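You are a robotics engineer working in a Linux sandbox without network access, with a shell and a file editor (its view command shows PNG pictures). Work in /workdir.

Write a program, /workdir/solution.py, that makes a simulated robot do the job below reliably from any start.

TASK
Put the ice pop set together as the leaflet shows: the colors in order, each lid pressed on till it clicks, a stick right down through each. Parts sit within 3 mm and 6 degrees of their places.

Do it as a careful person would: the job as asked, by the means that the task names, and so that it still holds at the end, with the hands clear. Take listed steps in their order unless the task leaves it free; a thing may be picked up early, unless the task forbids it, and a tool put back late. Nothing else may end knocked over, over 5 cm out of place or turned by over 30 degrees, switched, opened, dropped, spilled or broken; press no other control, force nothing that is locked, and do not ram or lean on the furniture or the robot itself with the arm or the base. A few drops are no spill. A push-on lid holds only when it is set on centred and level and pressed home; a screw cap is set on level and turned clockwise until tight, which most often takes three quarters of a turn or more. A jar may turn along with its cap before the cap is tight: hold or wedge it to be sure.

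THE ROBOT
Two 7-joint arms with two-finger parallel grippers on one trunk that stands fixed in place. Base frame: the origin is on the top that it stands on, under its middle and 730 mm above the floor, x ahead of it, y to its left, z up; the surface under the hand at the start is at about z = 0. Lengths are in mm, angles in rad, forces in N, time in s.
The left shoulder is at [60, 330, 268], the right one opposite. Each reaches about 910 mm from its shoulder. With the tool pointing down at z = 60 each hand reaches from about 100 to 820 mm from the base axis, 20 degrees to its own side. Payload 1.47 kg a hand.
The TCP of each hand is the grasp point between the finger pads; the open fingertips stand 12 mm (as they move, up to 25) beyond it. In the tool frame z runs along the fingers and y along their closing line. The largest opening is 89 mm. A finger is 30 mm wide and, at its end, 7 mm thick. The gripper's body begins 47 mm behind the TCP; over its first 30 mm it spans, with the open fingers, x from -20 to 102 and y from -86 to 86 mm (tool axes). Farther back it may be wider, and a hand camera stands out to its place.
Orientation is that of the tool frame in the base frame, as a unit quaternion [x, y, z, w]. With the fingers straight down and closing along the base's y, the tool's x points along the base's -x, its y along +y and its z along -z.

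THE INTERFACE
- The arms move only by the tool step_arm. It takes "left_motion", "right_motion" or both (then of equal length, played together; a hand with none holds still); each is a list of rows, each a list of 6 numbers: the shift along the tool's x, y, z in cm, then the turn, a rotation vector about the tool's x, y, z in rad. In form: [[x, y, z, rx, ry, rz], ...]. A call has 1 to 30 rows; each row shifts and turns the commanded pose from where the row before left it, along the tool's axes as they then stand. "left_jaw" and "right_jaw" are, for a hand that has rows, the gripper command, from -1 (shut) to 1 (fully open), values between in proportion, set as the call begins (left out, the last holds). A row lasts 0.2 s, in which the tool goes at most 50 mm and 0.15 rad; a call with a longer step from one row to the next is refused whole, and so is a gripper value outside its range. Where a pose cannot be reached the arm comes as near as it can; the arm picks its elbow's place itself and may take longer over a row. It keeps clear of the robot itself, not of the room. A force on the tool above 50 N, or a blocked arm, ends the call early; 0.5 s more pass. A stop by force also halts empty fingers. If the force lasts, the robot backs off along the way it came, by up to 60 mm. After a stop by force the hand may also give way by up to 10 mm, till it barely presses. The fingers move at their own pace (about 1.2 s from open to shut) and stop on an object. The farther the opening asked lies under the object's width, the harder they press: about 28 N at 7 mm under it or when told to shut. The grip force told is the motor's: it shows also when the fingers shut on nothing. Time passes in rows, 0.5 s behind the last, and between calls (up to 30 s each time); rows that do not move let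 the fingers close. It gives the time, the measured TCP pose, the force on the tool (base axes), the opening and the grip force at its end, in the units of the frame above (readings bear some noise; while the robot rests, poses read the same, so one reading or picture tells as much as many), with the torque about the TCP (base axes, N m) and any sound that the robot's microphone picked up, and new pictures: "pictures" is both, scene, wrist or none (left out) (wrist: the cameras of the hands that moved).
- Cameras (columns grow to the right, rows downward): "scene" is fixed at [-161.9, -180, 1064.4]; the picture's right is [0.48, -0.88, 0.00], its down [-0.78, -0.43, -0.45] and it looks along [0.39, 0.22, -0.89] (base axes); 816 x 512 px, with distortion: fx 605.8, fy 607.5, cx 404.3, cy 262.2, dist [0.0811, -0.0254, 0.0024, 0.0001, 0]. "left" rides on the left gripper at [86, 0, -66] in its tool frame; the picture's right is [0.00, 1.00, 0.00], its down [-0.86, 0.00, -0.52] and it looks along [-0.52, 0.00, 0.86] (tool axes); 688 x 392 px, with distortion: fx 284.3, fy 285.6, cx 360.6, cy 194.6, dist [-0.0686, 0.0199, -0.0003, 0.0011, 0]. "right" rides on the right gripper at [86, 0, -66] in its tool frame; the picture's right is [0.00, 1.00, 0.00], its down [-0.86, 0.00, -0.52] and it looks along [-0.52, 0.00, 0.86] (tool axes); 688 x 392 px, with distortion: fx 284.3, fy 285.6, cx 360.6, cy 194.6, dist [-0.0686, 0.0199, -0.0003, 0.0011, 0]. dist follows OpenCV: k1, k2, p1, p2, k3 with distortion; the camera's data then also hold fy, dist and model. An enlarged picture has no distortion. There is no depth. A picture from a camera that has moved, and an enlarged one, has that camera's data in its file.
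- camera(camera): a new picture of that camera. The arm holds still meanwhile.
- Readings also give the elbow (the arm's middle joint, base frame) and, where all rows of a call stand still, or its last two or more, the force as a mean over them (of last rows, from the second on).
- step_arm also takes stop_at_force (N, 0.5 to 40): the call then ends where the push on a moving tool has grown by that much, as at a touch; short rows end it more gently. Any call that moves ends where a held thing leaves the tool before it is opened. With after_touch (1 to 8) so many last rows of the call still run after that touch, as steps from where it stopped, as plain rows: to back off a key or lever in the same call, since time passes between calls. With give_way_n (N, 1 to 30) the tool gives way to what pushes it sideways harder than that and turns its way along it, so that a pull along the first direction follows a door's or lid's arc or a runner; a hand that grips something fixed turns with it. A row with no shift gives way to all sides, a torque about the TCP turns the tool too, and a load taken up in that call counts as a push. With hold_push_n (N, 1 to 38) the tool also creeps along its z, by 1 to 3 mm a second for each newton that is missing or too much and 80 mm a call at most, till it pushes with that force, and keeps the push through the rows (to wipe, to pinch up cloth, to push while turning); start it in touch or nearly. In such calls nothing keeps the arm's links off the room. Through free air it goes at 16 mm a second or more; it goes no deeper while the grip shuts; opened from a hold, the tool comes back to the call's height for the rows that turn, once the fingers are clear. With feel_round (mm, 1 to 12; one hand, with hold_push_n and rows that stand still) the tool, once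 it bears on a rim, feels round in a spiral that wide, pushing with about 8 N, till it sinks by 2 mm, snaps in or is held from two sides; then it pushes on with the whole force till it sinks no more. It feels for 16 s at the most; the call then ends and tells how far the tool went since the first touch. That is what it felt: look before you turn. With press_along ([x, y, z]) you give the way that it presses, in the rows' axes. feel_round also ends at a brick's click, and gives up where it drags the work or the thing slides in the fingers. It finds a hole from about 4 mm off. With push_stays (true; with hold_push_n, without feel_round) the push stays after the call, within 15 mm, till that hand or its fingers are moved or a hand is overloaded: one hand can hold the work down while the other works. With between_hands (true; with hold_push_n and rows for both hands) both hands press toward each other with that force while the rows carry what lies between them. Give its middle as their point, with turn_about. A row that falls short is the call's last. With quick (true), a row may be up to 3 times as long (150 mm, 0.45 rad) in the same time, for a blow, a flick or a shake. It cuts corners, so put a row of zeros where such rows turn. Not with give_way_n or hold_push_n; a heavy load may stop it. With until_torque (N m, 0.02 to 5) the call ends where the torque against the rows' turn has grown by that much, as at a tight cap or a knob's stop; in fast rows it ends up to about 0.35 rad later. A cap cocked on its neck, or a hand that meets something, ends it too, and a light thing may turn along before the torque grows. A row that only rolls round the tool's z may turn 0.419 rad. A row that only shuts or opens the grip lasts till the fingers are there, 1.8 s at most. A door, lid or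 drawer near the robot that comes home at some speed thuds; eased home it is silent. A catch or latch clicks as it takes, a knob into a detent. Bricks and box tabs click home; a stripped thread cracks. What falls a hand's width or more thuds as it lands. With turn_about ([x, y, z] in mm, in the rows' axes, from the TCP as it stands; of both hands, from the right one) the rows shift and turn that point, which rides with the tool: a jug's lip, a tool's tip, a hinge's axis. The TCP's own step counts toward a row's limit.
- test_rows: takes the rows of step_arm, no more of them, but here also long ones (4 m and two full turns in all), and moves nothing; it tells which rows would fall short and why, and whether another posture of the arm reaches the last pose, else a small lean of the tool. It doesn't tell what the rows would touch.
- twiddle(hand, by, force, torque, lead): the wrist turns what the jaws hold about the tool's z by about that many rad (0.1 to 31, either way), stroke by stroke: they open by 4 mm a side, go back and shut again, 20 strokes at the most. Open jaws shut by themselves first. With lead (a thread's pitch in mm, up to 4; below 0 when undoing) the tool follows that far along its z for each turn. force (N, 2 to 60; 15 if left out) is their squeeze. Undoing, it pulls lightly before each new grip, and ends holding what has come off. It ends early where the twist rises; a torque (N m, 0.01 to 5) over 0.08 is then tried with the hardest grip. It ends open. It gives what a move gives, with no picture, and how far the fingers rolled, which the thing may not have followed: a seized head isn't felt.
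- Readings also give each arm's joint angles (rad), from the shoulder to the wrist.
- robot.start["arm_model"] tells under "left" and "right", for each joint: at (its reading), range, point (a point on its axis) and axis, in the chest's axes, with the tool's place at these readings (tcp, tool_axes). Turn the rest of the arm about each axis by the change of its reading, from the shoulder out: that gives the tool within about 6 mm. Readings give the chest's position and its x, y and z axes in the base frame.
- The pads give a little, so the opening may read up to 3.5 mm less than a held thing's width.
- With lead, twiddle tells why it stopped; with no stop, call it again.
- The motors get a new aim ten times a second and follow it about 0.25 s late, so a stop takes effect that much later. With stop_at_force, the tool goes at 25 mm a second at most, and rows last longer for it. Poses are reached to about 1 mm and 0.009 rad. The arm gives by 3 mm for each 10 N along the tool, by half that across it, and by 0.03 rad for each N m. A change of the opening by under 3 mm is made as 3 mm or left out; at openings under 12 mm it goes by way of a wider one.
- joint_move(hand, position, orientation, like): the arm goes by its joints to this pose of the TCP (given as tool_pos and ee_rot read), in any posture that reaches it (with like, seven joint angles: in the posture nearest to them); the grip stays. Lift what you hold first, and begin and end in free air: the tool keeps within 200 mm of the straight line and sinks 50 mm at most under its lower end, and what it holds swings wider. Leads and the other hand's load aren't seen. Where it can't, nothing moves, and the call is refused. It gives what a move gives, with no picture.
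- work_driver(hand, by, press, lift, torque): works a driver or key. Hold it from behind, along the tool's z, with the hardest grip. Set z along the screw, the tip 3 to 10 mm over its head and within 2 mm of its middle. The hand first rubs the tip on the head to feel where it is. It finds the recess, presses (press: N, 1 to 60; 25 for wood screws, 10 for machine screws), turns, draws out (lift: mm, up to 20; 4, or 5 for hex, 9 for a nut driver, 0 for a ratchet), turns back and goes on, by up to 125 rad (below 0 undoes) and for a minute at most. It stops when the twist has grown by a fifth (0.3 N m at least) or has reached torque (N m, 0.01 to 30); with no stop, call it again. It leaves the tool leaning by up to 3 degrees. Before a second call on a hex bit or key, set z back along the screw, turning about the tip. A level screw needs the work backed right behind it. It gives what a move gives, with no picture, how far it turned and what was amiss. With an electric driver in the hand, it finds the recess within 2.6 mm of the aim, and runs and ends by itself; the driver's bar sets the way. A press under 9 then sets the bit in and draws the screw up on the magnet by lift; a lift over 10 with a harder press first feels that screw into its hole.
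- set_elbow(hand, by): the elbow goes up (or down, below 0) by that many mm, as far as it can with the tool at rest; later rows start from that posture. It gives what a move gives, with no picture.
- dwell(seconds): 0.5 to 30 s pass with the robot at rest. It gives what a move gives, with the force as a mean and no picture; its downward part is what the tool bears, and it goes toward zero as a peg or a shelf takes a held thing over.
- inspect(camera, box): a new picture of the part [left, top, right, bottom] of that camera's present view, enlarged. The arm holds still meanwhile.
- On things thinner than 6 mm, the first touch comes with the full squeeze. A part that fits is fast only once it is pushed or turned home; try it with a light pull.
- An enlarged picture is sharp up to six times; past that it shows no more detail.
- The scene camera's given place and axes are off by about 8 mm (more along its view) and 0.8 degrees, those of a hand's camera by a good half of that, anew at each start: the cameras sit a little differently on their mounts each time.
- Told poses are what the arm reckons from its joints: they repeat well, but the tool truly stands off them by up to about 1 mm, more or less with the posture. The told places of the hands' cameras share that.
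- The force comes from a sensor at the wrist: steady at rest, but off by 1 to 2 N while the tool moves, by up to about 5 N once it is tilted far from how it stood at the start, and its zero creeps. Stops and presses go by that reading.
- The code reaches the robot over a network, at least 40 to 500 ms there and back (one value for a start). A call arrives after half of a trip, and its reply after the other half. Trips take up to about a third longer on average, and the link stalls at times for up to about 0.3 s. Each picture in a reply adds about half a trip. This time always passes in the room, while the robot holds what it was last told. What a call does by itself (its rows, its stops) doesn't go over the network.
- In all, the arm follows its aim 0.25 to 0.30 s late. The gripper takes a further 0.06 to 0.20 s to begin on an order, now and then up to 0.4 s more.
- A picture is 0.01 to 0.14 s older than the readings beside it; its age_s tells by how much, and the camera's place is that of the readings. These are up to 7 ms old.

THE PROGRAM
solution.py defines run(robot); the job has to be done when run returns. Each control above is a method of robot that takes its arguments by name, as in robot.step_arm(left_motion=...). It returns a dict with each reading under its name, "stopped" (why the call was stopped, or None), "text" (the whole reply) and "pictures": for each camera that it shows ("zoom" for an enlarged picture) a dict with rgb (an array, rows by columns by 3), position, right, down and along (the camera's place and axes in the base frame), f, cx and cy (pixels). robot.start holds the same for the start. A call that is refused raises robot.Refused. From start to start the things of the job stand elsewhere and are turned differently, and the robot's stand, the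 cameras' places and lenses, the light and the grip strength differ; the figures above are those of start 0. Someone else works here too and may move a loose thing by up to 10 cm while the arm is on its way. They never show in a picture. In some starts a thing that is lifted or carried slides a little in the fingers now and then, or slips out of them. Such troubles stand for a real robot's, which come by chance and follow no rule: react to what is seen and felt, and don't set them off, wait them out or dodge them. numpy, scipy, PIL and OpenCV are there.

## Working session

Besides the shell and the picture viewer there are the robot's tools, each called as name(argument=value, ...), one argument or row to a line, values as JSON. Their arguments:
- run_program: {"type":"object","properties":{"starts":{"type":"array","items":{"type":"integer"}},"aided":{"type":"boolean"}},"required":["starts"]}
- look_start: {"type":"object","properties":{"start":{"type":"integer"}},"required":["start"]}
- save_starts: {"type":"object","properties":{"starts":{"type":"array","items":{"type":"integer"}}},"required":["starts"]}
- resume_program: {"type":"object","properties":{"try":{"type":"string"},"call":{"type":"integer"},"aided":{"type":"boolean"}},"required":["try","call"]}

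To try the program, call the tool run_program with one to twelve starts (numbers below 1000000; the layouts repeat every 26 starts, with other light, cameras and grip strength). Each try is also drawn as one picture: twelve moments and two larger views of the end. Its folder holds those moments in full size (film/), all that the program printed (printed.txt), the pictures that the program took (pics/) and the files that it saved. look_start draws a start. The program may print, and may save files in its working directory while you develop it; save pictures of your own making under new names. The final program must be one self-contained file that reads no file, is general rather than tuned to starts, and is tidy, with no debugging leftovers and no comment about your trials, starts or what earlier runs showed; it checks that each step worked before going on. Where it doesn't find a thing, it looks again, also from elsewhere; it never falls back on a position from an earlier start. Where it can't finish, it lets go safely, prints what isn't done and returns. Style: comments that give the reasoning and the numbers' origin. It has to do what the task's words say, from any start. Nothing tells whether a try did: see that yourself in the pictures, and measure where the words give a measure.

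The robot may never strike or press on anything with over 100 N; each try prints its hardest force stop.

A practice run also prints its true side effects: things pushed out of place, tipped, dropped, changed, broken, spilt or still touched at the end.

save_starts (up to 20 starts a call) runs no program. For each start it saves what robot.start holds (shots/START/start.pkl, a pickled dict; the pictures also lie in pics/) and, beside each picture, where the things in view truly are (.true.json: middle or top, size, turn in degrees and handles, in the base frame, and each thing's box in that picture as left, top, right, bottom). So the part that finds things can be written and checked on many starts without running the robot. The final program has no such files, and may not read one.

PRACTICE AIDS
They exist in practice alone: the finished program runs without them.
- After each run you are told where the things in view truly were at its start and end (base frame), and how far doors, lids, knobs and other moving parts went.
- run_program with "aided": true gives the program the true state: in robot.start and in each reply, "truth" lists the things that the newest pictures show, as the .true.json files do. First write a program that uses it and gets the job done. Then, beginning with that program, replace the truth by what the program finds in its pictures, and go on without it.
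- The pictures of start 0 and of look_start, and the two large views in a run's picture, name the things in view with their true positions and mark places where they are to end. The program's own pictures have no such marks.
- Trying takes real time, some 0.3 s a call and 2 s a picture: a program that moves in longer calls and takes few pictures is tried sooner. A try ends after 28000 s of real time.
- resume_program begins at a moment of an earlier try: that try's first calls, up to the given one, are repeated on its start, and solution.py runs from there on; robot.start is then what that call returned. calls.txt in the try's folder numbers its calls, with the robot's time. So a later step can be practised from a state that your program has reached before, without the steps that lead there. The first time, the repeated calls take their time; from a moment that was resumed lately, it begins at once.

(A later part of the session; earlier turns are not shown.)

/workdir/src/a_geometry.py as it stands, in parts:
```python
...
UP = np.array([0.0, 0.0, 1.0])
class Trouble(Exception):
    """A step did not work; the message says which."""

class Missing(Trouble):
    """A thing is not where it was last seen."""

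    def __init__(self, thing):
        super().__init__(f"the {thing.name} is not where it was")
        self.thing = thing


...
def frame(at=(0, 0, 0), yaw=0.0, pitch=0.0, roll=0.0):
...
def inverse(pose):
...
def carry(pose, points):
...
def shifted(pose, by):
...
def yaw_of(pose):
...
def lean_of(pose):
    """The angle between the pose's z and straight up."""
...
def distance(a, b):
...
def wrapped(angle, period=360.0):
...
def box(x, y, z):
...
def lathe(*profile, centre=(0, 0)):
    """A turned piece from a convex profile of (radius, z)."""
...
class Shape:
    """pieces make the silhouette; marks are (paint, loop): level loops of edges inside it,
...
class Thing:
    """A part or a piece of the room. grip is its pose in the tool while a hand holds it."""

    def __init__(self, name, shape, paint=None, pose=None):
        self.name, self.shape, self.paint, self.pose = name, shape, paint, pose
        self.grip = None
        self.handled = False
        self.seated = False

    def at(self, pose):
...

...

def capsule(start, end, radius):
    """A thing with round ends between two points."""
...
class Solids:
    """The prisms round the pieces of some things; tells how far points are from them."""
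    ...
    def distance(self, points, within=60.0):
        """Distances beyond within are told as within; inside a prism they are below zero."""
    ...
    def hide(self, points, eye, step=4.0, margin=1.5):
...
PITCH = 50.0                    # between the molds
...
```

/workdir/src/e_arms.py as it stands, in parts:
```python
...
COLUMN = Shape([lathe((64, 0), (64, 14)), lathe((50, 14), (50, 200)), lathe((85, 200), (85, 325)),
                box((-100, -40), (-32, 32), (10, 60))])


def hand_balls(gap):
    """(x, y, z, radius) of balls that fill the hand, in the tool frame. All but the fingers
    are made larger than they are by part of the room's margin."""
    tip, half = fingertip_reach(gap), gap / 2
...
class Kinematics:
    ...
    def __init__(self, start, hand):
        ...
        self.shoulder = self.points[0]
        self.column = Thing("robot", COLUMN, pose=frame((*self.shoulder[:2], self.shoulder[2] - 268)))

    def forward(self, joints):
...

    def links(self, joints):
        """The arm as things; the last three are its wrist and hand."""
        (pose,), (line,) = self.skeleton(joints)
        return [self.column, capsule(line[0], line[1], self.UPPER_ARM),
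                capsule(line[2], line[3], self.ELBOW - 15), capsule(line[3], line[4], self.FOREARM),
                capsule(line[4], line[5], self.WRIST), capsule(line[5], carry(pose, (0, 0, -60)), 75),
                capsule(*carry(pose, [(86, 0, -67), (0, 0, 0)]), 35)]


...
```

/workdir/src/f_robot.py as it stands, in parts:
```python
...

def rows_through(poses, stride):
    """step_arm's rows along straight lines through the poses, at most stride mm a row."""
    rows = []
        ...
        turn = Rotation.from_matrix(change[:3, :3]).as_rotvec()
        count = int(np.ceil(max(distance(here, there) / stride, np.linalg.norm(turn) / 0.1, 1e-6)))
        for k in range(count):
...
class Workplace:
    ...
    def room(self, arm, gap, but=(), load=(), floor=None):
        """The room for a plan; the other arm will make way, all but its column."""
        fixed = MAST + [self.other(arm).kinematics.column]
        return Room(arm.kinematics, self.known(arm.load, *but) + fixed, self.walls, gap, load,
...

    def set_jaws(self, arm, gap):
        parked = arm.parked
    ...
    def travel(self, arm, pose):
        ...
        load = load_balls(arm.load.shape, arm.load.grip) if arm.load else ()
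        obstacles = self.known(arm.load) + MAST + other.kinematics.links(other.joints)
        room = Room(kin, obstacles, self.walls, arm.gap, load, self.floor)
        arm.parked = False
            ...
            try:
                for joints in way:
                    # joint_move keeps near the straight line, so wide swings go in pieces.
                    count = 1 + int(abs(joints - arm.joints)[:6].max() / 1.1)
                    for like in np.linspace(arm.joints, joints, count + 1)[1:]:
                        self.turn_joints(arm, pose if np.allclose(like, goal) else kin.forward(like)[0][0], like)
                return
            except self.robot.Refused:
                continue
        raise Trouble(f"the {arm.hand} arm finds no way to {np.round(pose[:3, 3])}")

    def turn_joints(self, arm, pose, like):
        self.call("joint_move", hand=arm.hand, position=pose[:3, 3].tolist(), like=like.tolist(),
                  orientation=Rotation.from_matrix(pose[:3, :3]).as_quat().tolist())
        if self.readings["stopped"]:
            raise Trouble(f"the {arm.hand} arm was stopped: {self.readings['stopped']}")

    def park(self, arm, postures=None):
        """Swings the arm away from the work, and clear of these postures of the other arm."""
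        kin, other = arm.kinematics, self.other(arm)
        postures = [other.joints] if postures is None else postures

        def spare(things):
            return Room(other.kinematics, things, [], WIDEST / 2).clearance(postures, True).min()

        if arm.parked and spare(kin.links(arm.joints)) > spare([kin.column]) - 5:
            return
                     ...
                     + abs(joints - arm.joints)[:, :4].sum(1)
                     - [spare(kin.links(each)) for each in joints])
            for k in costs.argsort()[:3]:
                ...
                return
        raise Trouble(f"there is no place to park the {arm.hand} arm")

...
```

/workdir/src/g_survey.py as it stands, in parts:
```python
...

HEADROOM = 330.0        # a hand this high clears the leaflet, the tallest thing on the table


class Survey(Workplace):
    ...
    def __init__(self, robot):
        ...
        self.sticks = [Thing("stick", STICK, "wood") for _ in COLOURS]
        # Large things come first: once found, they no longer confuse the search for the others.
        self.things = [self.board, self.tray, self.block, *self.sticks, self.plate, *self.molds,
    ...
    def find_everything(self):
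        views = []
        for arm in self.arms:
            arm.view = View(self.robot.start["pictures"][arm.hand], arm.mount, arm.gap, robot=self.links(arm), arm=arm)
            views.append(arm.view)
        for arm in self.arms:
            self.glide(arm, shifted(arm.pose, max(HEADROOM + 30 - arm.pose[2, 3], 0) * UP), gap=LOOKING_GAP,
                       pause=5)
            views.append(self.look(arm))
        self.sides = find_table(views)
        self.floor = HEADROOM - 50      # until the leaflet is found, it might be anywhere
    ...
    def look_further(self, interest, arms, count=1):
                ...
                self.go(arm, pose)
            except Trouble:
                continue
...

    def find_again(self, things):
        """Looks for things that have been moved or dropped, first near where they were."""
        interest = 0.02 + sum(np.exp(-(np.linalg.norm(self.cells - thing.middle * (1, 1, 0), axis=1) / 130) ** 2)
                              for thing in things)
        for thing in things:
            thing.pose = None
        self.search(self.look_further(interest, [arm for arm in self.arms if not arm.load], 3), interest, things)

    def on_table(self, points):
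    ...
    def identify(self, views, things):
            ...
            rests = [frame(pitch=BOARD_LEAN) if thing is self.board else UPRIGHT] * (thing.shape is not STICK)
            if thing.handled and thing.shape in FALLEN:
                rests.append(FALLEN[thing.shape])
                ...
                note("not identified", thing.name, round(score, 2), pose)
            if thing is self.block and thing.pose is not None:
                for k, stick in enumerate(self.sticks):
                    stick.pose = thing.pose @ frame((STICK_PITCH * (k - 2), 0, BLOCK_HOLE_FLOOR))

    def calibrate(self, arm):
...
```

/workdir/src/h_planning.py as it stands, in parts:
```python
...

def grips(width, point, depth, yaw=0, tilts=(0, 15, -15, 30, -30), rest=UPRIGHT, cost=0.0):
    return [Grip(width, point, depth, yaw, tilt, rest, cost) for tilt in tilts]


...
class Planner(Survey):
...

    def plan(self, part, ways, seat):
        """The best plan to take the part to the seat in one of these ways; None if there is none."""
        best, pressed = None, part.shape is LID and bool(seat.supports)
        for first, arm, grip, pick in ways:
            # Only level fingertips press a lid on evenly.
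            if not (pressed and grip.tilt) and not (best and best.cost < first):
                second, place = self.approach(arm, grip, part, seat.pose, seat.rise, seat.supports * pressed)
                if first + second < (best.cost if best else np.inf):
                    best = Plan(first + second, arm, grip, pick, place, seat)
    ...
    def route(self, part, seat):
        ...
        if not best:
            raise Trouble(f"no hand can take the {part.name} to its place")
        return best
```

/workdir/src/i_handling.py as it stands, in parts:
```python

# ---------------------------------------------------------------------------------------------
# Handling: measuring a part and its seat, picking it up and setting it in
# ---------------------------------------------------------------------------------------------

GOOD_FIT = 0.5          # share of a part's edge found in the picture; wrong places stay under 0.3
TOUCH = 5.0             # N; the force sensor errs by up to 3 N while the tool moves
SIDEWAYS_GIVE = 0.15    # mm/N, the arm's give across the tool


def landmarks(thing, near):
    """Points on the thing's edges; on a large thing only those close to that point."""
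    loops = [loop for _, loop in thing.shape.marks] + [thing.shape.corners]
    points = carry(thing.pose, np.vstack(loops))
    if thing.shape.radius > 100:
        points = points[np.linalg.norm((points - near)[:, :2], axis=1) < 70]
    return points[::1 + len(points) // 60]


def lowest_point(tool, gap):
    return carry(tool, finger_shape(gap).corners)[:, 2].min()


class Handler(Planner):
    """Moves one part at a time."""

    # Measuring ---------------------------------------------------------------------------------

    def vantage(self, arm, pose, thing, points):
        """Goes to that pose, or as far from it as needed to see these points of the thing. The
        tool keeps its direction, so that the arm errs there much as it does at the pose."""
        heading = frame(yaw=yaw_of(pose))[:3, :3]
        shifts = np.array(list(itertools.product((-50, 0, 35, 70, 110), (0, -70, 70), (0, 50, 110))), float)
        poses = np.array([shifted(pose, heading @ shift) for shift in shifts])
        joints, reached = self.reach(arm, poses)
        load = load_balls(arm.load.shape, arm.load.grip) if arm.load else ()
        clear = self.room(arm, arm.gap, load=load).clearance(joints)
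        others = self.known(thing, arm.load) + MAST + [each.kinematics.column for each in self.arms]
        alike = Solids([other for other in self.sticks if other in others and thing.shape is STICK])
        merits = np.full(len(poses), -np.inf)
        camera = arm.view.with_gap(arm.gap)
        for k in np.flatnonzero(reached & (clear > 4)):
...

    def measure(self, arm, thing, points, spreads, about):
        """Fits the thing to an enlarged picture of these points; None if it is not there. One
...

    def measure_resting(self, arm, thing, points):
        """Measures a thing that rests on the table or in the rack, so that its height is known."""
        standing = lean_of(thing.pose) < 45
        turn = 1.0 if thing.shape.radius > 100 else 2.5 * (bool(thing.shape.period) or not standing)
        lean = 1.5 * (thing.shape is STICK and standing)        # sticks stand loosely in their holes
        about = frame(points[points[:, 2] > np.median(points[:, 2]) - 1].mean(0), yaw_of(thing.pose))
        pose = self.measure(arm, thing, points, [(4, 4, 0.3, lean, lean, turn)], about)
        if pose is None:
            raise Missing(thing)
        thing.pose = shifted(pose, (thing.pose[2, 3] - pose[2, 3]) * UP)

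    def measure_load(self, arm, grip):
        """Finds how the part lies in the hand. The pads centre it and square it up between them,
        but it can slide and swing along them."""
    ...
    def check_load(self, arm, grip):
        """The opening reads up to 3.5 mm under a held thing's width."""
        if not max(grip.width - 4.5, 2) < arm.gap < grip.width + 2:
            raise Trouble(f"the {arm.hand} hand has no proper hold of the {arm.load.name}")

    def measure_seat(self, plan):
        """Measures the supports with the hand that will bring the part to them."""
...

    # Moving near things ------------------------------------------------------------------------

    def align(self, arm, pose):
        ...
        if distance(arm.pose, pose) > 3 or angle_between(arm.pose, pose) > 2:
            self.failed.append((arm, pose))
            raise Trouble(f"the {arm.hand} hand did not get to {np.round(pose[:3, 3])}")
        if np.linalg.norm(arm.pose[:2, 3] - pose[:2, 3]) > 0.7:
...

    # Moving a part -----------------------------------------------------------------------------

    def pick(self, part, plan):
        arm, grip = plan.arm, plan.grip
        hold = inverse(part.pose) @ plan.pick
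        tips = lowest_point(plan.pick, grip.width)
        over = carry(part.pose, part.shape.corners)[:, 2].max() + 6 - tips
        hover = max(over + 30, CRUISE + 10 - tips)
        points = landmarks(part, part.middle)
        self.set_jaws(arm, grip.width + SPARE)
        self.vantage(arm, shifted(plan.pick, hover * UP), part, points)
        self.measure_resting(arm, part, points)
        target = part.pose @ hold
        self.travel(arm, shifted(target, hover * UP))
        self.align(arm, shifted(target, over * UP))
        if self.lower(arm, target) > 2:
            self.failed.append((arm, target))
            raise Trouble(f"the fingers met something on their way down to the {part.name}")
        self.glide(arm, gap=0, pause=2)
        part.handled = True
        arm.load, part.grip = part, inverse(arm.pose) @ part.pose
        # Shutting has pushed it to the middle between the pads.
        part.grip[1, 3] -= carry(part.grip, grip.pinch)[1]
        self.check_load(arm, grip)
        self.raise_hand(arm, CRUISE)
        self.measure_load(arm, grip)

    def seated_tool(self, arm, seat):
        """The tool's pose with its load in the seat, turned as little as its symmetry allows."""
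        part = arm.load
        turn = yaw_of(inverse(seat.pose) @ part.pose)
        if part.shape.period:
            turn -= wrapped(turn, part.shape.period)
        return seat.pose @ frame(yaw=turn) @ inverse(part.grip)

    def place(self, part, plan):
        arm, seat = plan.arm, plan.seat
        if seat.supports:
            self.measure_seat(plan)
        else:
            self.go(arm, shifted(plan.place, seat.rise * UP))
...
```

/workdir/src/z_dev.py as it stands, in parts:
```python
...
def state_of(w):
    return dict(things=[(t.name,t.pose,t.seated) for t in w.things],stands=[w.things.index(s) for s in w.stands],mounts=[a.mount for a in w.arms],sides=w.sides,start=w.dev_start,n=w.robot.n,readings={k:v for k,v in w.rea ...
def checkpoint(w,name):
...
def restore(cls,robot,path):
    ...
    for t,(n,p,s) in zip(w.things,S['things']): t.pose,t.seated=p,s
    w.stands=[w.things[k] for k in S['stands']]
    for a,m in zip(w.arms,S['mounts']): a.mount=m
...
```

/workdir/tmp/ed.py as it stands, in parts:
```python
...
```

```bash
cd /workdir && cat > tmp/e1.py <<'EOF'
exec(open('/workdir/tmp/ed.py').read())
sub('e','''                box((-100, -40), (-32, 32), (10, 60))])
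''','''                box((-100, -40), (-32, 32), (10, 60))])
# The robot keeps each arm about 30 mm from the other, as test_rows tells.
ARM_MARGIN = 30.0
COLUMN_KEEP_OUT = Shape([lathe((72, 0), (72, 50)), lathe((50 + ARM_MARGIN, 50), (50 + ARM_MARGIN, 175)),
                         lathe((85 + ARM_MARGIN, 175), (85 + ARM_MARGIN, 345)), COLUMN.pieces[-1]])
''')
sub('e','''        self.column = Thing("robot", COLUMN, pose=frame((*self.shoulder[:2], self.shoulder[2] - 268)))
''','''        foot = frame(self.shoulder - 268 * UP)
        self.column, self.keep_out = Thing("robot", COLUMN, pose=foot), Thing("robot", COLUMN_KEEP_OUT, pose=foot)
''')
sub('e','''    def links(self, joints):
        """The arm as things; the last three are its wrist and hand."""
        (pose,), (line,) = self.skeleton(joints)
        return [self.column, capsule(line[0], line[1], self.UPPER_ARM),
                capsule(line[2], line[3], self.ELBOW - 15), capsule(line[3], line[4], self.FOREARM),
                capsule(line[4], line[5], self.WRIST), capsule(line[5], carry(pose, (0, 0, -60)), 75),
                capsule(*carry(pose, [(86, 0, -67), (0, 0, 0)]), 35)]
''','''    def links(self, joints, keep_out=False):
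        """The arm as things, or the space that the other arm has to leave to it. The last three
        are its wrist and hand."""
        (pose,), (line,) = self.skeleton(joints)
        body, camera, tcp = carry(pose, [(0, 0, -60), (86, 0, -67), (0, 0, 0)])
        links = [(line[0], line[1], self.UPPER_ARM), (line[2], line[3], self.ELBOW - 15),
                 (line[3], line[4], self.FOREARM), (line[4], line[5], self.WRIST),
                 (line[5], body, 75), (camera, tcp, 35)]
        return ([self.keep_out if keep_out else self.column]
                + [capsule(start, end, radius + keep_out * ARM_MARGIN / 2) for start, end, radius in links])
''')
sub('f','''fixed = MAST + [self.other(arm).kinematics.column]''','''fixed = MAST + [self.other(arm).kinematics.keep_out]''')
sub('f','''MAST + other.kinematics.links(other.joints)
        room''','''MAST + other.kinematics.links(other.joints, True)
        room''')
sub('f','''        if arm.parked and spare(kin.links(arm.joints)) > spare([kin.column]) - 5:''','''        if arm.parked and spare(kin.links(arm.joints, True)) > spare([kin.keep_out]) - 5:''')
sub('f','''[spare(kin.links(each)) for each in joints]''','''[spare(kin.links(each, True)) for each in joints]''')
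sub('f','''            try:
                for joints in way:
                    # joint_move keeps near the straight line, so wide swings go in pieces.
                    count = 1 + int(abs(joints - arm.joints)[:6].max() / 1.1)
                    for like in np.linspace(arm.joints, joints, count + 1)[1:]:
                        self.turn_joints(arm, pose if np.allclose(like, goal) else kin.forward(like)[0][0], like)
                return
            except self.robot.Refused:
                continue
        raise Trouble(f"the {arm.hand} arm finds no way to {np.round(pose[:3, 3])}")

    def turn_joints(self, arm, pose, like):
        self.call("joint_move", hand=arm.hand, position=pose[:3, 3].tolist(), like=like.tolist(),
                  orientation=Rotation.from_matrix(pose[:3, :3]).as_quat().tolist())
        if self.readings["stopped"]:
            raise Trouble(f"the {arm.hand} arm was stopped: {self.readings['stopped']}")
''','''            # joint_move keeps near the straight line, so wide swings go in pieces.
            stops = [like for a, b in zip([arm.joints] + way, way)
                     for like in np.linspace(a, b, 2 + int(abs(b - a)[:6].max() / 1.1))[1:]]
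            if all(self.turn_joints(arm, *stop) for stop in zip([*kin.forward(stops)[0][:-1], pose], stops)):
                return
        raise Trouble(f"the {arm.hand} arm finds no way to {np.round(pose[:3, 3])}")

    def turn_joints(self, arm, pose, like):
        """Tells whether it got there. Close to the robot itself joint_move refuses; rows may
        still take the same way."""
        try:
            self.call("joint_move", hand=arm.hand, position=pose[:3, 3].tolist(), like=like.tolist(),
                      orientation=Rotation.from_matrix(pose[:3, :3]).as_quat().tolist())
        except self.robot.Refused:
            postures = np.linspace(arm.joints, like, 3 + int(abs(like - arm.joints).max() / 0.15))
            poses = [*arm.kinematics.forward(postures[1:-1])[0], pose]
            if not self.can_glide(arm, *poses):
                return False
            self.glide(arm, *poses, stride=25.0, pause=2)
        if self.readings["stopped"]:
            raise Trouble(f"the {arm.hand} arm was stopped: {self.readings['stopped']}")
        return distance(arm.pose, pose) < 10 and abs(arm.joints - like).max() < 0.7
''')
sub('f','''def rows_through(poses, stride):
    """step_arm's rows along straight lines through the poses, at most stride mm a row."""''','''def rows_through(poses, stride, swing=0.1):
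    """step_arm's rows along straight lines through the poses, at most stride mm and swing rad a row."""''')
sub('f','''np.linalg.norm(turn) / 0.1, 1e-6''','''np.linalg.norm(turn) / swing, 1e-6''')
sub('f','''    def set_jaws(self''','''    def can_glide(self, arm, *poses):
        rows = rows_through([arm.pose, *poses], np.inf, np.inf)
        reply = self.robot.test_rows(**{arm.hand + "_motion": rows[:30]})
        note("test_rows", reply["text"][:150])
        return len(rows) <= 30 and "short: row" not in reply["text"]

    def set_jaws(self''')
EOF
python tmp/e1.py; cat tmp/lay.py | head -40; python - <<'EOF'
import pickle,numpy as np
L=pickle.load(open('/workdir/tmp/lay.pkl','rb'))
print(type(L),len(L)); x=L[0]; print(type(x)); print(str(x)[:600])
EOF
```

```text
import json, glob, numpy as np, pickle
L={}
for s in range(26):
    T={}
    for c in ['scene','left','right']:
        for t in json.load(open(f'shots/{s}/pics/000_{c}.true.json'))['things']:
            T[(t['name'],tuple(t['centre']))]=t
    L[s]=list(T.values())
    out=[]
    for (n,c),t in sorted(T.items()):
        nn=n.replace(' pop mold','M').replace(' mold lid','L').replace('wooden ','').replace('drip ','').replace('end ','').replace('rack ','')
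        out.append(f"{nn}({c[0]:.0f},{c[1]:.0f}"+(f",{t['yaw']:.0f}" if nn in('tray','stand','plate') else '')+")")
    print(s,' '.join(out))
pickle.dump(L,open('tmp/lay.pkl','wb'))
print({(t['name'],tuple(t['size'])) for s in L for t in L[s]})
print({k for s in L for t in L[s] for k in t})
<class 'dict'> 26
<class 'list'>
[{'name': 'drip tray', 'centre': [260.0, 24.0, 9.0], 'size': [320.0, 100.0, 18.0], 'yaw': -84.0, 'tilt': 0, 'foot_top_z': [0.0, 18.0]}, {'name': 'end stand', 'centre': [331.0, 374.0, 41.0], 'size': [20.0, 56.0, 82.0], 'yaw': 134.0, 'tilt': 0, 'foot_top_z': [0.0, 82.0]}, {'name': 'end stand', 'centre': [364.0, 298.0, 41.0], 'size': [20.0, 56.0, 82.0], 'yaw': 67.0, 'tilt': 0, 'foot_top_z': [0.0, 82.0], 'box': [697, -16, 732, 21]}, {'name': 'rack plate', 'centre': [405.0, 1.0, 5.0], 'size': [300.0, 56.0, 10.0], 'yaw': -95.0, 'tilt': 0, 'foot_top_z': [0.0, 10.0], 'box': [304, -16, 589, 73]}, {'nam
```

```bash
cd /workdir && cat tmp/mock.py | head -70; ls shots/0; head -c 900 shots/0/pics/*scene.true.json
```

```text
# offline stand-in for the robot: kinematics, flat-shaded pictures, crude grasping
import json,glob,pickle,time,sys,os
PAINT={'red':(170,25,20),'orange':(200,85,15),'yellow':(200,160,20),'green':(30,130,55),'purple':(95,40,140),'teal':(30,95,102),'brown':(60,32,20),'wood':(190,140,90),'white':(200,200,198)}
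class Mock:
    class Refused(Exception): pass
    def __init__(s,layout,things,wall):
        d=pickle.load(open(f'/workdir/shots/{layout}/start.pkl','rb')); s.d=d; s.things=things; s.wall=wall
        s.k={h:Kinematics(d,h) for h in HANDS}; s.q={h:np.array(d[h+'_joint angles']) for h in HANDS}; s.gap={h:88.8 for h in HANDS}; s.held={h:None for h in HANDS}; s.t=0
        s.cam={h:{k:v for k,v in d['pictures'][h].items() if k!='rgb'} for h in HANDS}
        s.start=dict(d); s.start.update(s.read()); s.start['pictures']={h:s.pic(h) for h in HANDS}
    def pose(s,h): return s.k[h].forward(s.q[h])[0][0]
    def read(s,stopped=None,text=''):
        r={'time_s':s.t,'stopped':stopped,'text':text}
        for h in HANDS:
            p=s.pose(h)
            if s.held[h]: s.held[h].pose=p@s.held[h].grip
            r.update({h+'_tool_pos':np.round(p[:3,3],1).tolist(),h+'_ee_rot':Rotation.from_matrix(p[:3,:3]).as_quat().tolist(),h+'_joint angles':s.q[h].tolist(),h+'_finger_gap':s.gap[h],h+'_contact_force':[0,0,0],h+'_ft_torque':[0,0,0],h+'_grasp_force':0})
        return r
    def pic(s,h,box=None):
        c=dict(s.cam[h]); p=s.pose(h)@TOOL_TO_CAMERA; c.update(position=p[:3,3],right=p[:3,0],down=p[:3,1],along=p[:3,2]); W,H=688,392
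        if box:
            z=688/(box[2]-box[0]); c.pop('dist'); c.pop('fy'); c.update(f=c['f']*z,cx=(c['cx']-box[0])*z,cy=(c['cy']-box[1])*z); H=int((box[3]-box[1])*z)
        c['rgb']=np.full((H,W,3),100,np.uint8); v=View(c,np.eye(4),s.gap[h],np.full(3,100.)); im=c['rgb']
        g=np.mgrid[0:W:4,0:H:4].T; P=v.onto(g.reshape(-1,2),0).reshape(g.shape[:2]+(3,))
        im[cv2.resize((P@s.wall[0]-s.wall[1]).astype(np.float32),(W,H))>0]=(170,115,55)
        def key(t):
            if t.shape in(BOARD,TRAY,BLOCK): return -100
            return t.middle[2]+(0 if t.shape is not PLATE else -40)
        for t in sorted(s.things,key=key):
            if not v.window(t): continue
            m=v.draw(t.shape,t.pose)>0
            if t.shape is STICK and t.pose[2,3]<30 and t.pose[2,2]>.9: m=v.draw(Shape([lathe((3,25 if t.pose[2,3]<10 else 85),(3,135))]),t.pose)>0
            im[m]=PAINT[t.paint]
            for paint,loop in t.shape.marks:
                px=np.rint(np.clip(v.project(carry(t.pose,loop)),-3000,3000)*16).astype(np.int32)
                if paint=='light': cv2.fillPoly(im,[px],tuple(int(x*.4) for x in PAINT[t.paint]),cv2.LINE_8,4)
                elif t.shape is TRAY: cv2.fillPoly(im,[px],PAINT['white'],cv2.LINE_8,4)
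        im[v.draw(finger_shape(s.gap[h]),s.pose(h))>0]=20
        return c
    def camera(s,camera): return {'pictures':{camera:s.pic(camera)},'text':''}
    def inspect(s,camera,box): return {'pictures':{'zoom':s.pic(camera,box)},'text':''}
    def dwell(s,seconds): s.t+=seconds; return s.read()
    def joint_move(s,hand,position,orientation,like): s.q[hand]=np.array(like); s.t+=2; return s.read()
    def test_rows(s,**k): return {'text':''}
    def step_arm(s,**k):
        h='left' if 'left_motion' in k else 'right'; p=s.pose(h); stopped=None; text=''
        assert 1<=len(k[h+'_motion'])<=30
        if h+'_jaw' in k:
            g=(k[h+'_jaw']+1)*44.4
            if s.held[h] and g>s.gap[h]: s.held[h]=None
            if not s.held[h]:
                for t in s.things:
                    if g<s.gap[h] and t.shape not in(BOARD,TRAY,BLOCK) and Solids([t]).distance(carry(p,[(0,0,15)]))[0]<1:
                        w={MOLD:37,LID:16,STICK:6,PLATE:56}.get(t.shape) or (12 if abs(p[:3,1]@t.pose[:3,0])>.7 else 56)
                        if g<w: s.held[h]=t; t.grip=inverse(p)@t.pose; g=w; break
                s.gap[h]=g
        for r in k[h+'_motion']:
            assert np.linalg.norm(r[:3])<=5 and np.linalg.norm(r[3:])<=.15
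            p=p@screw(np.r_[np.array(r[:3])*10,np.degrees(r[3:])]); s.t+=.2
        t=s.held[h]
        if t and ('stop_at_force' in k or 'hold_push_n' in k):
            tray=[x for x in s.things if x.shape is TRAY][0]; l=(inverse(tray.pose)@p@t.grip)[:3,3]
            z={STAND:4,PLATE:72,MOLD:20,LID:90,STICK:23}[t.shape] if abs(l[0])<160 and abs(l[1])<20 else 0
            if l[2]<z or 'hold_push_n' in k:
                p=shifted(p,(z-l[2])*UP); stopped='touch' if 'stop_at_force' in k else None; text='sound: a click' if t.shape is LID else ''
        q,ok=s.k[h].solve(p)
        if not ok[0]: print('MOCK unreachable',h,p[:3,3].round(),q.round(2))
        if distance(p,s.pose(h))>1e-6 or angle_between(p,s.pose(h))>1e-6: s.q[h]=q[0]
        return s.read(stopped,text)
pics
start.pkl
{"time_s": 0.0, "things": [{"name": "drip tray", "centre": [260.0, 24.0, 9.0], "size": [320.0, 100.0, 18.0], "yaw": -84.0, "tilt": 0, "foot_top_z": [0.0, 18.0], "box": [323, 242, 500, 352]}, {"name": "end stand", "centre": [331.0, 374.0, 41.0], "size": [20.0, 56.0, 82.0], "yaw": 134.0, "tilt": 0, "foot_top_z": [0.0, 82.0], "box": [268, 160, 286, 203]}, {"name": "end stand", "centre": [364.0, 298.0, 41.0], "size": [20.0, 56.0, 82.0], "yaw": 67.0, "tilt": 0, "foot_top_z": [0.0, 82.0], "box": [301, 166, 333, 205]}, {"name": "rack plate", "centre": [405.0, 1.0, 5.0], "size": [300.0, 56.0, 10.0], "yaw": -95.0, "tilt": 0, "foot_top_z": [0.0, 10.0], "box": [386, 193, 529, 292]}, {"name": "red pop mold", "centre": [450.0, 248.0, 40.0], "size": [43.0, 43.0, 80.0], "yaw": 85.0, "tilt": 0, "foot_top_z": [0.0, 80.0], "box": [348, 144, 370, 181]}, {"name": "wooden stick", "centre": [396.0, -209.0, 73
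```

```bash
cd /workdir && cat > tmp/e2.py <<'EOF'
exec(open('/workdir/tmp/ed.py').read())
sub('a','''class Missing(Trouble):
    """A thing is not where it was last seen."""

    def __init__(self, thing):
        super().__init__(f"the {thing.name} is not where it was")
        self.thing = thing
''','''class Blocked(Trouble):
    """An arm did not get where it was sent."""


class Misfit(Trouble):
    """A part, still in the hand, did not go home."""


class Missing(Trouble):
    """A thing is not where it was last seen."""

    def __init__(self, thing, how="is not where it was"):
        super().__init__(f"the {thing.name} {how}")
        self.thing = thing


class Dropped(Missing):
    """A part has left the hand."""
''')
sub('a','''    """A part or a piece of the room. grip is its pose in the tool while a hand holds it."""

    def __init__(self, name, shape, paint=None, pose=None):
        self.name, self.shape, self.paint, self.pose = name, shape, paint, pose
        self.grip = None
        self.handled = False
        self.seated = False
''','''    """A part or a piece of the room."""

    def __init__(self, name, shape, paint=None, pose=None):
        self.name, self.shape, self.paint, self.pose = name, shape, paint, pose
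        self.grip = None        # its pose in the tool while a hand holds it
        self.base = None        # the tray or block that it stands in
        self.offset = None      # its pose in that base, while the base is looked for
        self.former = None      # its pose before it was picked up or missed
        self.seated = False
''')
sub('f','''        for arm in self.arms:
            if arm.load:
                arm.load.pose = arm.pose @ arm.load.grip
''','''        for arm in self.arms:
            part = arm.load
            if part:
                part.pose = arm.pose @ part.grip
                if arm.gap < 1.5 or "left the tool" in (self.readings["stopped"] or ""):
                    arm.load = None
                    raise Dropped(part, "slipped out of the hand")
''')
s=open('/workdir/src/f_robot.py').read()
s=s.replace('raise Trouble(f"the {arm.hand} arm','raise Blocked(f"the {arm.hand} arm').replace('raise Trouble(f"there is no place','raise Blocked(f"there is no place').replace('except Trouble:','except Blocked:')
open('/workdir/src/f_robot.py','w').write(s)
s=open('/workdir/src/g_survey.py').read().replace('except Trouble:','except Blocked:'); open('/workdir/src/g_survey.py','w').write(s)
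sub('g','''        # Large things come first''','''        for k, stick in enumerate(self.sticks):
            stick.base, stick.offset = self.block, frame((STICK_PITCH * (k - 2), 0, BLOCK_HOLE_FLOOR))
        # Large things come first''')
sub('g','''    def find_again(self, things):
        """Looks for things that have been moved or dropped, first near where they were."""
        interest = 0.02 + sum(np.exp(-(np.linalg.norm(self.cells - thing.middle * (1, 1, 0), axis=1) / 130) ** 2)
                              for thing in things)
        for thing in things:
            thing.pose = None
        self.search(self.look_further(interest, [arm for arm in self.arms if not arm.load], 3), interest, things)
''','''    def find_again(self, thing):
        """Looks for a thing that has been moved or dropped, first near where it was. One that
        stood in the tray or the block may have gone along with that."""
        interest = 0.02 + np.exp(-(np.linalg.norm(self.cells - thing.middle * (1, 1, 0), axis=1) / 130) ** 2)
        floor, self.floor = self.floor, RACK_TOP + 10
        try:
            views = self.look_further(interest, [arm for arm in self.arms if not arm.load], 3)
            for sought in filter(None, (thing.base, thing)):
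                group = [sought] + [rider for rider in self.things if rider.base is sought]
                before = [member.pose for member in group]
                for member, pose in zip(group, before):
                    member.pose, member.former, member.offset = None, pose, inverse(before[0]) @ pose
                try:
                    self.search(views, interest, [sought])
                finally:
                    moved = sought.pose is not None and (sought is thing or distance(sought.pose, before[0]) > 6)
                    for member, pose in zip(group, before) if not moved else ():
                        member.pose = pose
                if moved:
                    sought.base, sought.seated = None, False
                    return
        finally:
            self.floor = floor
''')
sub('g','''            if thing.handled and thing.shape in FALLEN:''','''            if thing.former is not None and thing.shape in FALLEN:''')
sub('g','''            if thing is self.block and thing.pose is not None:
                for k, stick in enumerate(self.sticks):
                    stick.pose = thing.pose @ frame((STICK_PITCH * (k - 2), 0, BLOCK_HOLE_FLOOR))
''','''            if thing in (self.tray, self.block) and thing.pose is not None:
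                if thing.former is not None and thing.pose[:3, 0] @ thing.former[:3, 0] < 0:
                    thing.pose = thing.pose @ frame(yaw=180)
                for rider in self.things:
                    if rider.base is thing:
                        rider.pose = thing.pose @ rider.offset
''')
sub('g','''HEADROOM = 330.0        # a hand this high clears the leaflet, the tallest thing on the table
''','''HEADROOM = 330.0        # a hand this high clears the leaflet, the tallest thing on the table
RACK_TOP = 160.0        # of the sticks in the finished set
''')

s=open('/workdir/src/i_handling.py').read()
a=s.index('    def vantage(self'); b=s.index('    def measure(self')
s=s[:a]+'''    def visible(self, arm, pose, thing, points):
        """The share of these points of the thing that the camera sees with the tool at that pose."""
        view = arm.view.with_gap(arm.gap).from_tool(pose)
        others = self.known(thing, arm.load) + MAST + [each.kinematics.column for each in self.arms]
        held = [arm.load.at(pose @ arm.load.grip)] if arm.load else []
        seen = view.sees(points, Solids(others + held), 6)
        # A stick has no outline against another.
        alike = Solids([other for other in self.sticks if other in others and thing.shape is STICK])
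        return (seen & ~alike.hide(points, 2 * points - view.eye, margin=5)).mean()

    def observe(self, arm, pose, thing, points):
        """Measures a resting thing from that pose, or from as near it as shows these points. The
        tool keeps its direction, so that the arm errs there much as it does at the pose."""
        heading = frame(yaw=yaw_of(pose))[:3, :3]
        shifts = np.array(list(itertools.product((-50, 0, 35, 70, 110), (0, -70, 70), (0, 50, 110))), float)
        poses = np.array([shifted(pose, heading @ shift) for shift in shifts])
        joints, reached = self.reach(arm, poses)
        load = load_balls(arm.load.shape, arm.load.grip) if arm.load else ()
        clear = self.room(arm, arm.gap, load=load).clearance(joints)
        merits = np.full(len(poses), -np.inf)
        for k in np.flatnonzero(reached & (clear > 4)):
            merits[k] = (min(self.visible(arm, poses[k], thing, points), 0.85)
                         - np.linalg.norm(shifts[k]) / 700 - max(14 - clear[k], 0) / 40)
        trouble = Blocked(f"the {arm.hand} hand cannot get a view of the {thing.name}")
        for _ in range(3):
            best = merits.argmax()
            if not np.isfinite(merits[best]):
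                break
            note("vantage", thing.name, shifts[best], merits[best], clear[best])
            merits[np.linalg.norm(shifts - shifts[best], axis=1) < 60] = -np.inf
            try:
                self.go(arm, poses[best])
            except Blocked:
                continue
            if self.measure_resting(arm, thing, points):
                return
            trouble = Missing(thing)
        raise trouble

'''+s[b:]
a=s.index('    def measure_resting(self'); b=s.index('    def measure_load(self')
s=s[:a]+'''    def measure_resting(self, arm, thing, points):
        """Measures a thing that rests on the table or in the rack, so that its height is known.
        Tells whether it is there."""
        standing = lean_of(thing.pose) < 45
        turn = 1.0 if thing.shape.radius > 100 else 2.5 * (bool(thing.shape.period) or not standing)
        lean = 1.5 * (thing.shape is STICK and standing)        # sticks stand loosely in their holes
        about = frame(points[points[:, 2] > np.median(points[:, 2]) - 1].mean(0), yaw_of(thing.pose))
        pose = self.measure(arm, thing, points, [(4, 4, 0.3, lean, lean, turn)], about)
        if pose is not None:
            thing.pose = shifted(pose, (thing.pose[2, 3] - pose[2, 3]) * UP)
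        return pose is not None

'''+s[b:]
a=s.index('    def measure_seat(self'); b=s.index('    # Moving near things')
s=s[:a]+s[b:]
s=s.replace('''            raise Trouble(f"the {arm.hand} arm was stopped''','''            raise Blocked(f"the {arm.hand} arm was stopped''')
s=s.replace('''            self.failed.append((arm, pose))
            raise Trouble(f"the {arm.hand} hand did not''','''            raise Blocked(f"the {arm.hand} hand did not''')
a=s.index('    # Moving a part ---')
s=s[:a]+'''    # Moving a part -----------------------------------------------------------------------------

    def pick(self, part, plan):
        arm, grip = plan.arm, plan.grip
        hold = inverse(part.pose) @ plan.pick
        tips = lowest_point(plan.pick, grip.width)
        over = carry(part.pose, part.shape.corners)[:, 2].max() + 6 - tips
        hover = max(over + 30, CRUISE + 10 - tips)
        self.set_jaws(arm, grip.width + SPARE)
        self.observe(arm, shifted(plan.pick, hover * UP), part, landmarks(part, part.middle))
        target = part.pose @ hold
        self.travel(arm, shifted(target, hover * UP))
        if not self.can_glide(arm, target, shifted(target, CRUISE * UP)):
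            raise Blocked(f"the {arm.hand} hand cannot get down to the {part.name}")
        self.align(arm, shifted(target, over * UP))
        # The last look comes from just above it: it may have been moved meanwhile.
        points = landmarks(part, part.middle)
        if self.visible(arm, arm.pose, part, points) > 0.4:
            if not self.measure_resting(arm, part, points):
                raise Missing(part)
            target = part.pose @ hold
            if distance(arm.pose, shifted(target, over * UP)) > 2:
                self.align(arm, shifted(target, over * UP))
        if self.lower(arm, target) > 2:
            raise Blocked(f"the fingers met something on their way down to the {part.name}")
        self.glide(arm, gap=0, pause=2)
        if not grip.fits(arm.gap):
            self.glide(arm, gap=grip.width + SPARE, pause=2)
            raise Blocked(f"the fingers did not shut on the {part.name} as they should")
        arm.load, part.grip, part.former = part, inverse(arm.pose) @ part.pose, part.pose
        # Shutting has pushed it to the middle between the pads.
        part.grip[1, 3] -= carry(part.grip, grip.pinch)[1]
        self.raise_hand(arm, CRUISE)
        part.base = None
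        self.measure_load(arm, grip)

    def seated_tool(self, arm, seat):
        """The tool's pose with its load in the seat, turned as little as its symmetry allows."""
        part = arm.load
        turn = yaw_of(inverse(seat.pose) @ part.pose)
        if part.shape.period:
            turn -= wrapped(turn, part.shape.period)
        return seat.pose @ frame(yaw=turn) @ inverse(part.grip)

    def insert(self, part, plan):
        """Measures the supports with the hand that brings the part, and sets the part in."""
        arm, seat = plan.arm, plan.seat
        for support in seat.supports:
            self.observe(arm, shifted(plan.place, seat.rise * UP), support, landmarks(support, seat.pose[:3, 3]))
        if not seat.supports:
            self.go(arm, shifted(plan.place, seat.rise * UP))
        target = self.seated_tool(arm, seat)
        self.travel(arm, shifted(target, seat.rise * UP))
        if not self.can_glide(arm, target):
            raise Blocked(f"the {arm.hand} hand cannot take the {part.name} down")
        self.align(arm, shifted(target, (seat.depth + 18) * UP))
        self.measure_load(arm, plan.grip)
        target = self.seated_tool(arm, seat)
        self.align(arm, shifted(target, (seat.depth + 5) * UP))
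        short = self.lower(arm, shifted(target, -8 * UP)) - 8
        note("touch", part.name, "off", arm.pose[:3, 3] - target[:3, 3])
        self.check_load(arm, plan.grip)
        if short > np.clip(seat.depth / 2, 4.5, 6):
            raise Misfit(f"the {part.name} does not go into its place")
        if part.shape is LID and seat.supports and not self.press(arm, 35):
            raise Misfit(f"the {part.name} did not click")

    def place(self, part, plan):
        arm, seat = plan.arm, plan.seat
        for tries_left in (2, 1, 0):
            try:
                self.insert(part, plan)
                break
            except (Misfit, Missing) as trouble:
                note("TROUBLE in place", trouble)
                if not (tries_left and arm.load):
                    raise
                self.raise_load(arm, seat.pose[2, 3] + seat.rise)
                if isinstance(trouble, Missing):
                    self.find_again(trouble.thing)
                    plan.place = self.approach_seat(arm, plan.grip, part, seat)[1]
                    if plan.place is None:
                        raise Blocked(f"the {arm.hand} hand no longer reaches the place of the {part.name}")
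        self.let_go(arm, plan.grip.width + 10)
        part.pose = frame((*part.pose[:2, 3], seat.pose[2, 3]), yaw_of(part.pose))
        points = landmarks(part, part.middle)
        if not (self.visible(arm, arm.pose, part, points) > 0.4 and self.measure_resting(arm, part, points)):
            self.observe(arm, arm.pose, part, points)
        note("placed", part.name, "off seat", inverse(seat.pose) @ part.pose, "in tray", inverse(self.tray.pose) @ part.pose)
        if seat.supports and distance(part.pose, seat.pose) < 5:
            part.seated, part.base = True, self.tray

    def raise_load(self, arm, level):
        """Straight up, until the load's lowest point is at that level."""
        self.raise_hand(arm, max(level - carry(arm.load.pose, arm.load.shape.corners)[:, 2].min(), 0))

    def let_go(self, arm, gap):
        """Opens the jaws, and goes straight up until the fingers are clear of what they held."""
        top = carry(arm.load.pose, arm.load.shape.corners)[:, 2].max() if arm.load else 0
        arm.load = None
        self.glide(arm, gap=gap, pause=2)
        self.raise_hand(arm, max(max(top + 35, CRUISE + 10) - lowest_point(arm.pose, gap), 0))

    def put_aside(self, arm, grip):
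        """Sets the load down on a free spot, by feel, however it lies in the hand."""
        part = arm.load
        self.raise_load(arm, RACK_TOP)
        for spot in self.free_spots(part):
            _, tool = self.approach_seat(arm, grip, part, spot)
            if tool is not None:
                try:
                    self.go(arm, shifted(tool, CRUISE * UP))
                except Blocked:
                    continue
                self.lower(arm, shifted(tool, (2 - lowest_point(tool, arm.gap)) * UP))
                self.let_go(arm, arm.gap + 20)
                part.pose = spot.pose
                return
        raise Trouble(f"there is no place to set the {part.name} down")
'''
s=s.replace('''        """The opening reads up to 3.5 mm under a held thing's width."""
        if not max(grip.width - 4.5, 2) < arm.gap < grip.width + 2:
''','''        if not grip.fits(arm.gap):
''')
open('/workdir/src/i_handling.py','w').write(s)
sub('h','''

def grips(''','''
    def fits(self, gap):
        """The opening reads up to 3.5 mm under a held thing's width."""
        return max(self.width - 4.5, 2) < gap < self.width + 2


def grips(''')
sub('h','''    def plan(self, part, ways, seat):
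        """The best plan to take the part to the seat in one of these ways; None if there is none."""
        best, pressed = None, part.shape is LID and bool(seat.supports)
        for first, arm, grip, pick in ways:
            # Only level fingertips press a lid on evenly.
            if not (pressed and grip.tilt) and not (best and best.cost < first):
                second, place = self.approach(arm, grip, part, seat.pose, seat.rise, seat.supports * pressed)
''','''    def approach_seat(self, arm, grip, part, seat):
        pressed = part.shape is LID and bool(seat.supports)
        if pressed and grip.tilt:       # only level fingertips press a lid on evenly
            return np.inf, None
        return self.approach(arm, grip, part, seat.pose, seat.rise, seat.supports * pressed)

    def plan(self, part, ways, seat):
        """The best plan to take the part to the seat in one of these ways; None if there is none."""
        best = None
        for first, arm, grip, pick in ways:
            if not (best and best.cost < first):
                second, place = self.approach_seat(arm, grip, part, seat)
''')
open('/workdir/src/k_job.py','w').write('''

# ---------------------------------------------------------------------------------------------
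# The job
# ---------------------------------------------------------------------------------------------

LID_ON_MOLD = 71.0      # the height of a clicked lid's edge on its mold
MOLD_FLOOR = 3.0
MOVES = 8               # the most that one part is given, with hand-overs and mishaps


class Assembly(Handler):
    """Works through the leaflet."""

    def move(self, part, seat):
        """One move of the part toward its seat. After a mishap the hand is emptied and the things
        are found again, so that the next move starts from what is truly there."""
        try:
            plan = self.route(part, seat)
        except Blocked:
            if not self.failed:
                raise
            self.failed.clear()
            return
        note("PLAN", part.name, plan.arm.hand, "tilt", plan.grip.tilt, "width", plan.grip.width, "cost", plan.cost, "relay" * (not plan.seat.supports), plan.pick, plan.place)
        arm, tool = plan.arm, plan.pick
        try:
            self.pick(part, plan)
            tool = plan.place
            self.place(part, plan)
        except Trouble as trouble:
            note("TROUBLE", trouble)
            if not isinstance(trouble, Missing) and tool is not None:
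                self.failed.append((arm, tool))
            try:
                if arm.load:
                    self.put_aside(arm, plan.grip)
            except Dropped as slip:
                trouble = slip
            self.let_go(arm, arm.gap + 10 * isinstance(trouble, Dropped))
            if isinstance(trouble, Dropped) and np.linalg.norm((part.pose - part.former)[:2, 3]) < 15:
                part.pose = part.former     # it may be back in its place; the next look tells
            elif isinstance(trouble, Missing):
                self.find_again(trouble.thing)
        checkpoint(self, part.name)

    def steps(self):
        """(part, seat) in the leaflet's order."""
        for stand, x in zip(self.stands, (-SOCKET_X, SOCKET_X)):
            yield stand, Seat([self.tray], frame((x, 0, TRAY_FLOOR)), SOCKET_TOP - TRAY_FLOOR)
        yield self.plate, Seat(self.stands, frame(STAND_TOP * UP), PEG_TOP - STAND_TOP)
        if self.plate.pose[:3, 0] @ self.tray.pose[:3, 0] < 0:
            self.plate.pose = self.plate.pose @ frame(yaw=180)
        for k, mold in enumerate(self.molds):
            yield mold, Seat([self.plate], frame((PITCH * (k - 2), 0, PLATE_TOP - COLLAR_UNDERSIDE)),
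                             COLLAR_UNDERSIDE)
        for lid, mold in zip(self.lids, self.molds):
            yield lid, Seat([mold], frame(LID_ON_MOLD * UP), MOLD_TOP - LID_ON_MOLD)
        for stick, lid in zip(self.sticks, self.lids):
            yield stick, Seat([lid], frame((MOLD_FLOOR - LID_ON_MOLD) * UP), LID_TOP + LID_ON_MOLD - MOLD_FLOOR)

    def assemble(self):
        self.floor = CRUISE - 15
        self.stands.sort(key=lambda stand: carry(inverse(self.tray.pose), stand.middle)[0])
        moves = {part: 0 for part in self.things}
        while step := next((step for step in self.steps() if not step[0].seated), None):
            moves[step[0]] += 1
            if moves[step[0]] > MOVES:
                raise Trouble(f"the {step[0].name} would not go into its place")
            self.move(*step)
        for arm in self.arms:
            self.park(arm)
''')
sub('h','raise Trouble(f"no hand can','raise Blocked(f"no hand can')
s=open('/workdir/src/z_dev.py').read()
s=s.replace("things=[(t.name,t.pose,t.seated) for t in w.things],stands","things=[(t.name,t.pose,t.seated) for t in w.things],more=[(t.base and w.things.index(t.base),t.former) for t in w.things],stands")
s=s.replace("    w.stands=[w.things","""    for t in w.things:
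        if t.seated: t.base=w.tray
    for t,(b,f) in zip(w.things,S.get('more',[])): t.base,t.former=b and w.things[b],f
    w.floor=85
    w.stands=[w.things""")
s=s.replace("            s.n+=1\n            extra","            s.n+=1\n            if name=='test_rows': return r\n            extra")
open('/workdir/src/z_dev.py','w').write(s)
EOF
python tmp/e2.py; cat > tmp/res.sh <<'EOF'
#!/bin/bash
# res.sh CP : build a main that resumes from this checkpoint
cat > /workdir/tmp/main_r.py <<EOT
def run(robot):
    import traceback
    w=restore(Assembly,robot,'$(ls /workdir/runs/$1*/cp_$2.pkl)')
    try: w.assemble()
    except Exception:
        log(traceback.format_exc()); print(traceback.format_exc()[-300:])
EOT
/workdir/build.sh tmp/main_r.py
EOF
chmod +x tmp/res.sh; tmp/res.sh 018 192; sed -n 190,194p runs/018_start0/calls.txt | cut -c1-100
```

```text
2013 solution.py
190 295.3 s step_arm
191 297.1 s step_arm
192 297.1 s inspect
193 298.6 s step_arm
194 300.8 s joint_move
```

resume_program(
  try="018_start0",
  call=192,
)

```text
start 0: the program ran to its end; ended at 1028 s after 585 calls; force stops 0; side effects: none; picture: runs/020_start0/film.png
truly, at the start (base frame, mm): drip tray middle [260.0, 24.0, 9.0], turned -84.0 degrees; end stand middle [331.0, 374.0, 41.0], turned 134.0 degrees; end stand middle [364.0, 298.0, 41.0], turned 67.0 degrees; rack plate middle [405.0, 1.0, 5.0], turned -95.0 degrees; red pop mold middle [450.0, 248.0, 40.0], turned 85.0 degrees; wooden stick middle [396.0, -209.0, 73.0], turned -77.0 degrees; orange pop mold middle [113.0, -6.0, 40.0], turned -36.0 degrees; wooden stick middle [404.0, -245.0, 73.0], turned -77.0 degrees; yellow pop mold middle [72.0, 193.0, 40.0], turned 96.0 degrees; wooden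 stick middle [412.0, -280.0, 73.0], turned -77.0 degrees; green pop mold middle [230.0, 307.0, 40.0], turned 94.0 degrees; wooden stick middle [420.0, -315.0, 73.0], turned -77.0 degrees; purple pop mold middle [79.0, 75.0, 40.0], turned -40.0 degrees; wooden stick middle [428.0, -350.0, 73.0], turned -77.0 degrees; red mold lid middle [262.0, -292.0, 12.0], turned -73.0 degrees; yellow mold lid middle [75.0, -197.0, 12.0], turned -99.0 degrees
truly, at the end (base frame, mm): drip tray middle [260.0, 24.0, 9.0], turned -84.0 degrees; end stand middle [247.0, 162.0, 45.0], turned 96.0 degrees; end stand middle [274.0, -113.0, 45.0], turned 96.0 degrees; rack plate middle [261.0, 25.0, 77.0], turned -84.0 degrees; red pop mold middle [253.0, 124.0, 60.0], turned 46.0 degrees; wooden stick middle [272.0, -74.0, 92.0], turned -39.0 degrees; orange pop mold middle [257.0, 76.0, 60.0], turned -119.0 degrees; wooden stick middle [267.0, -25.0, 92.0], turned -64.0 degrees; yellow pop mold middle [262.0, 25.0, 60.0], turned 71.0 degrees; wooden stick middle [262.0, 24.0, 92.0], turned -69.0 degrees; green pop mold middle [267.0, -24.0, 60.0], turned 158.0 degrees; wooden stick middle [257.0, 75.0, 92.0], turned -68.0 degrees; purple pop mold middle [272.0, -73.0, 60.0], turned -34.0 degrees; wooden stick middle [253.0, 123.0, 92.0], turned -68.0 degrees; red mold lid middle [253.0, 124.0, 103.0], turned -81.0 degrees; orange mold lid middle [257.0, 76.0, 103.0], turned 26.0 degrees
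```

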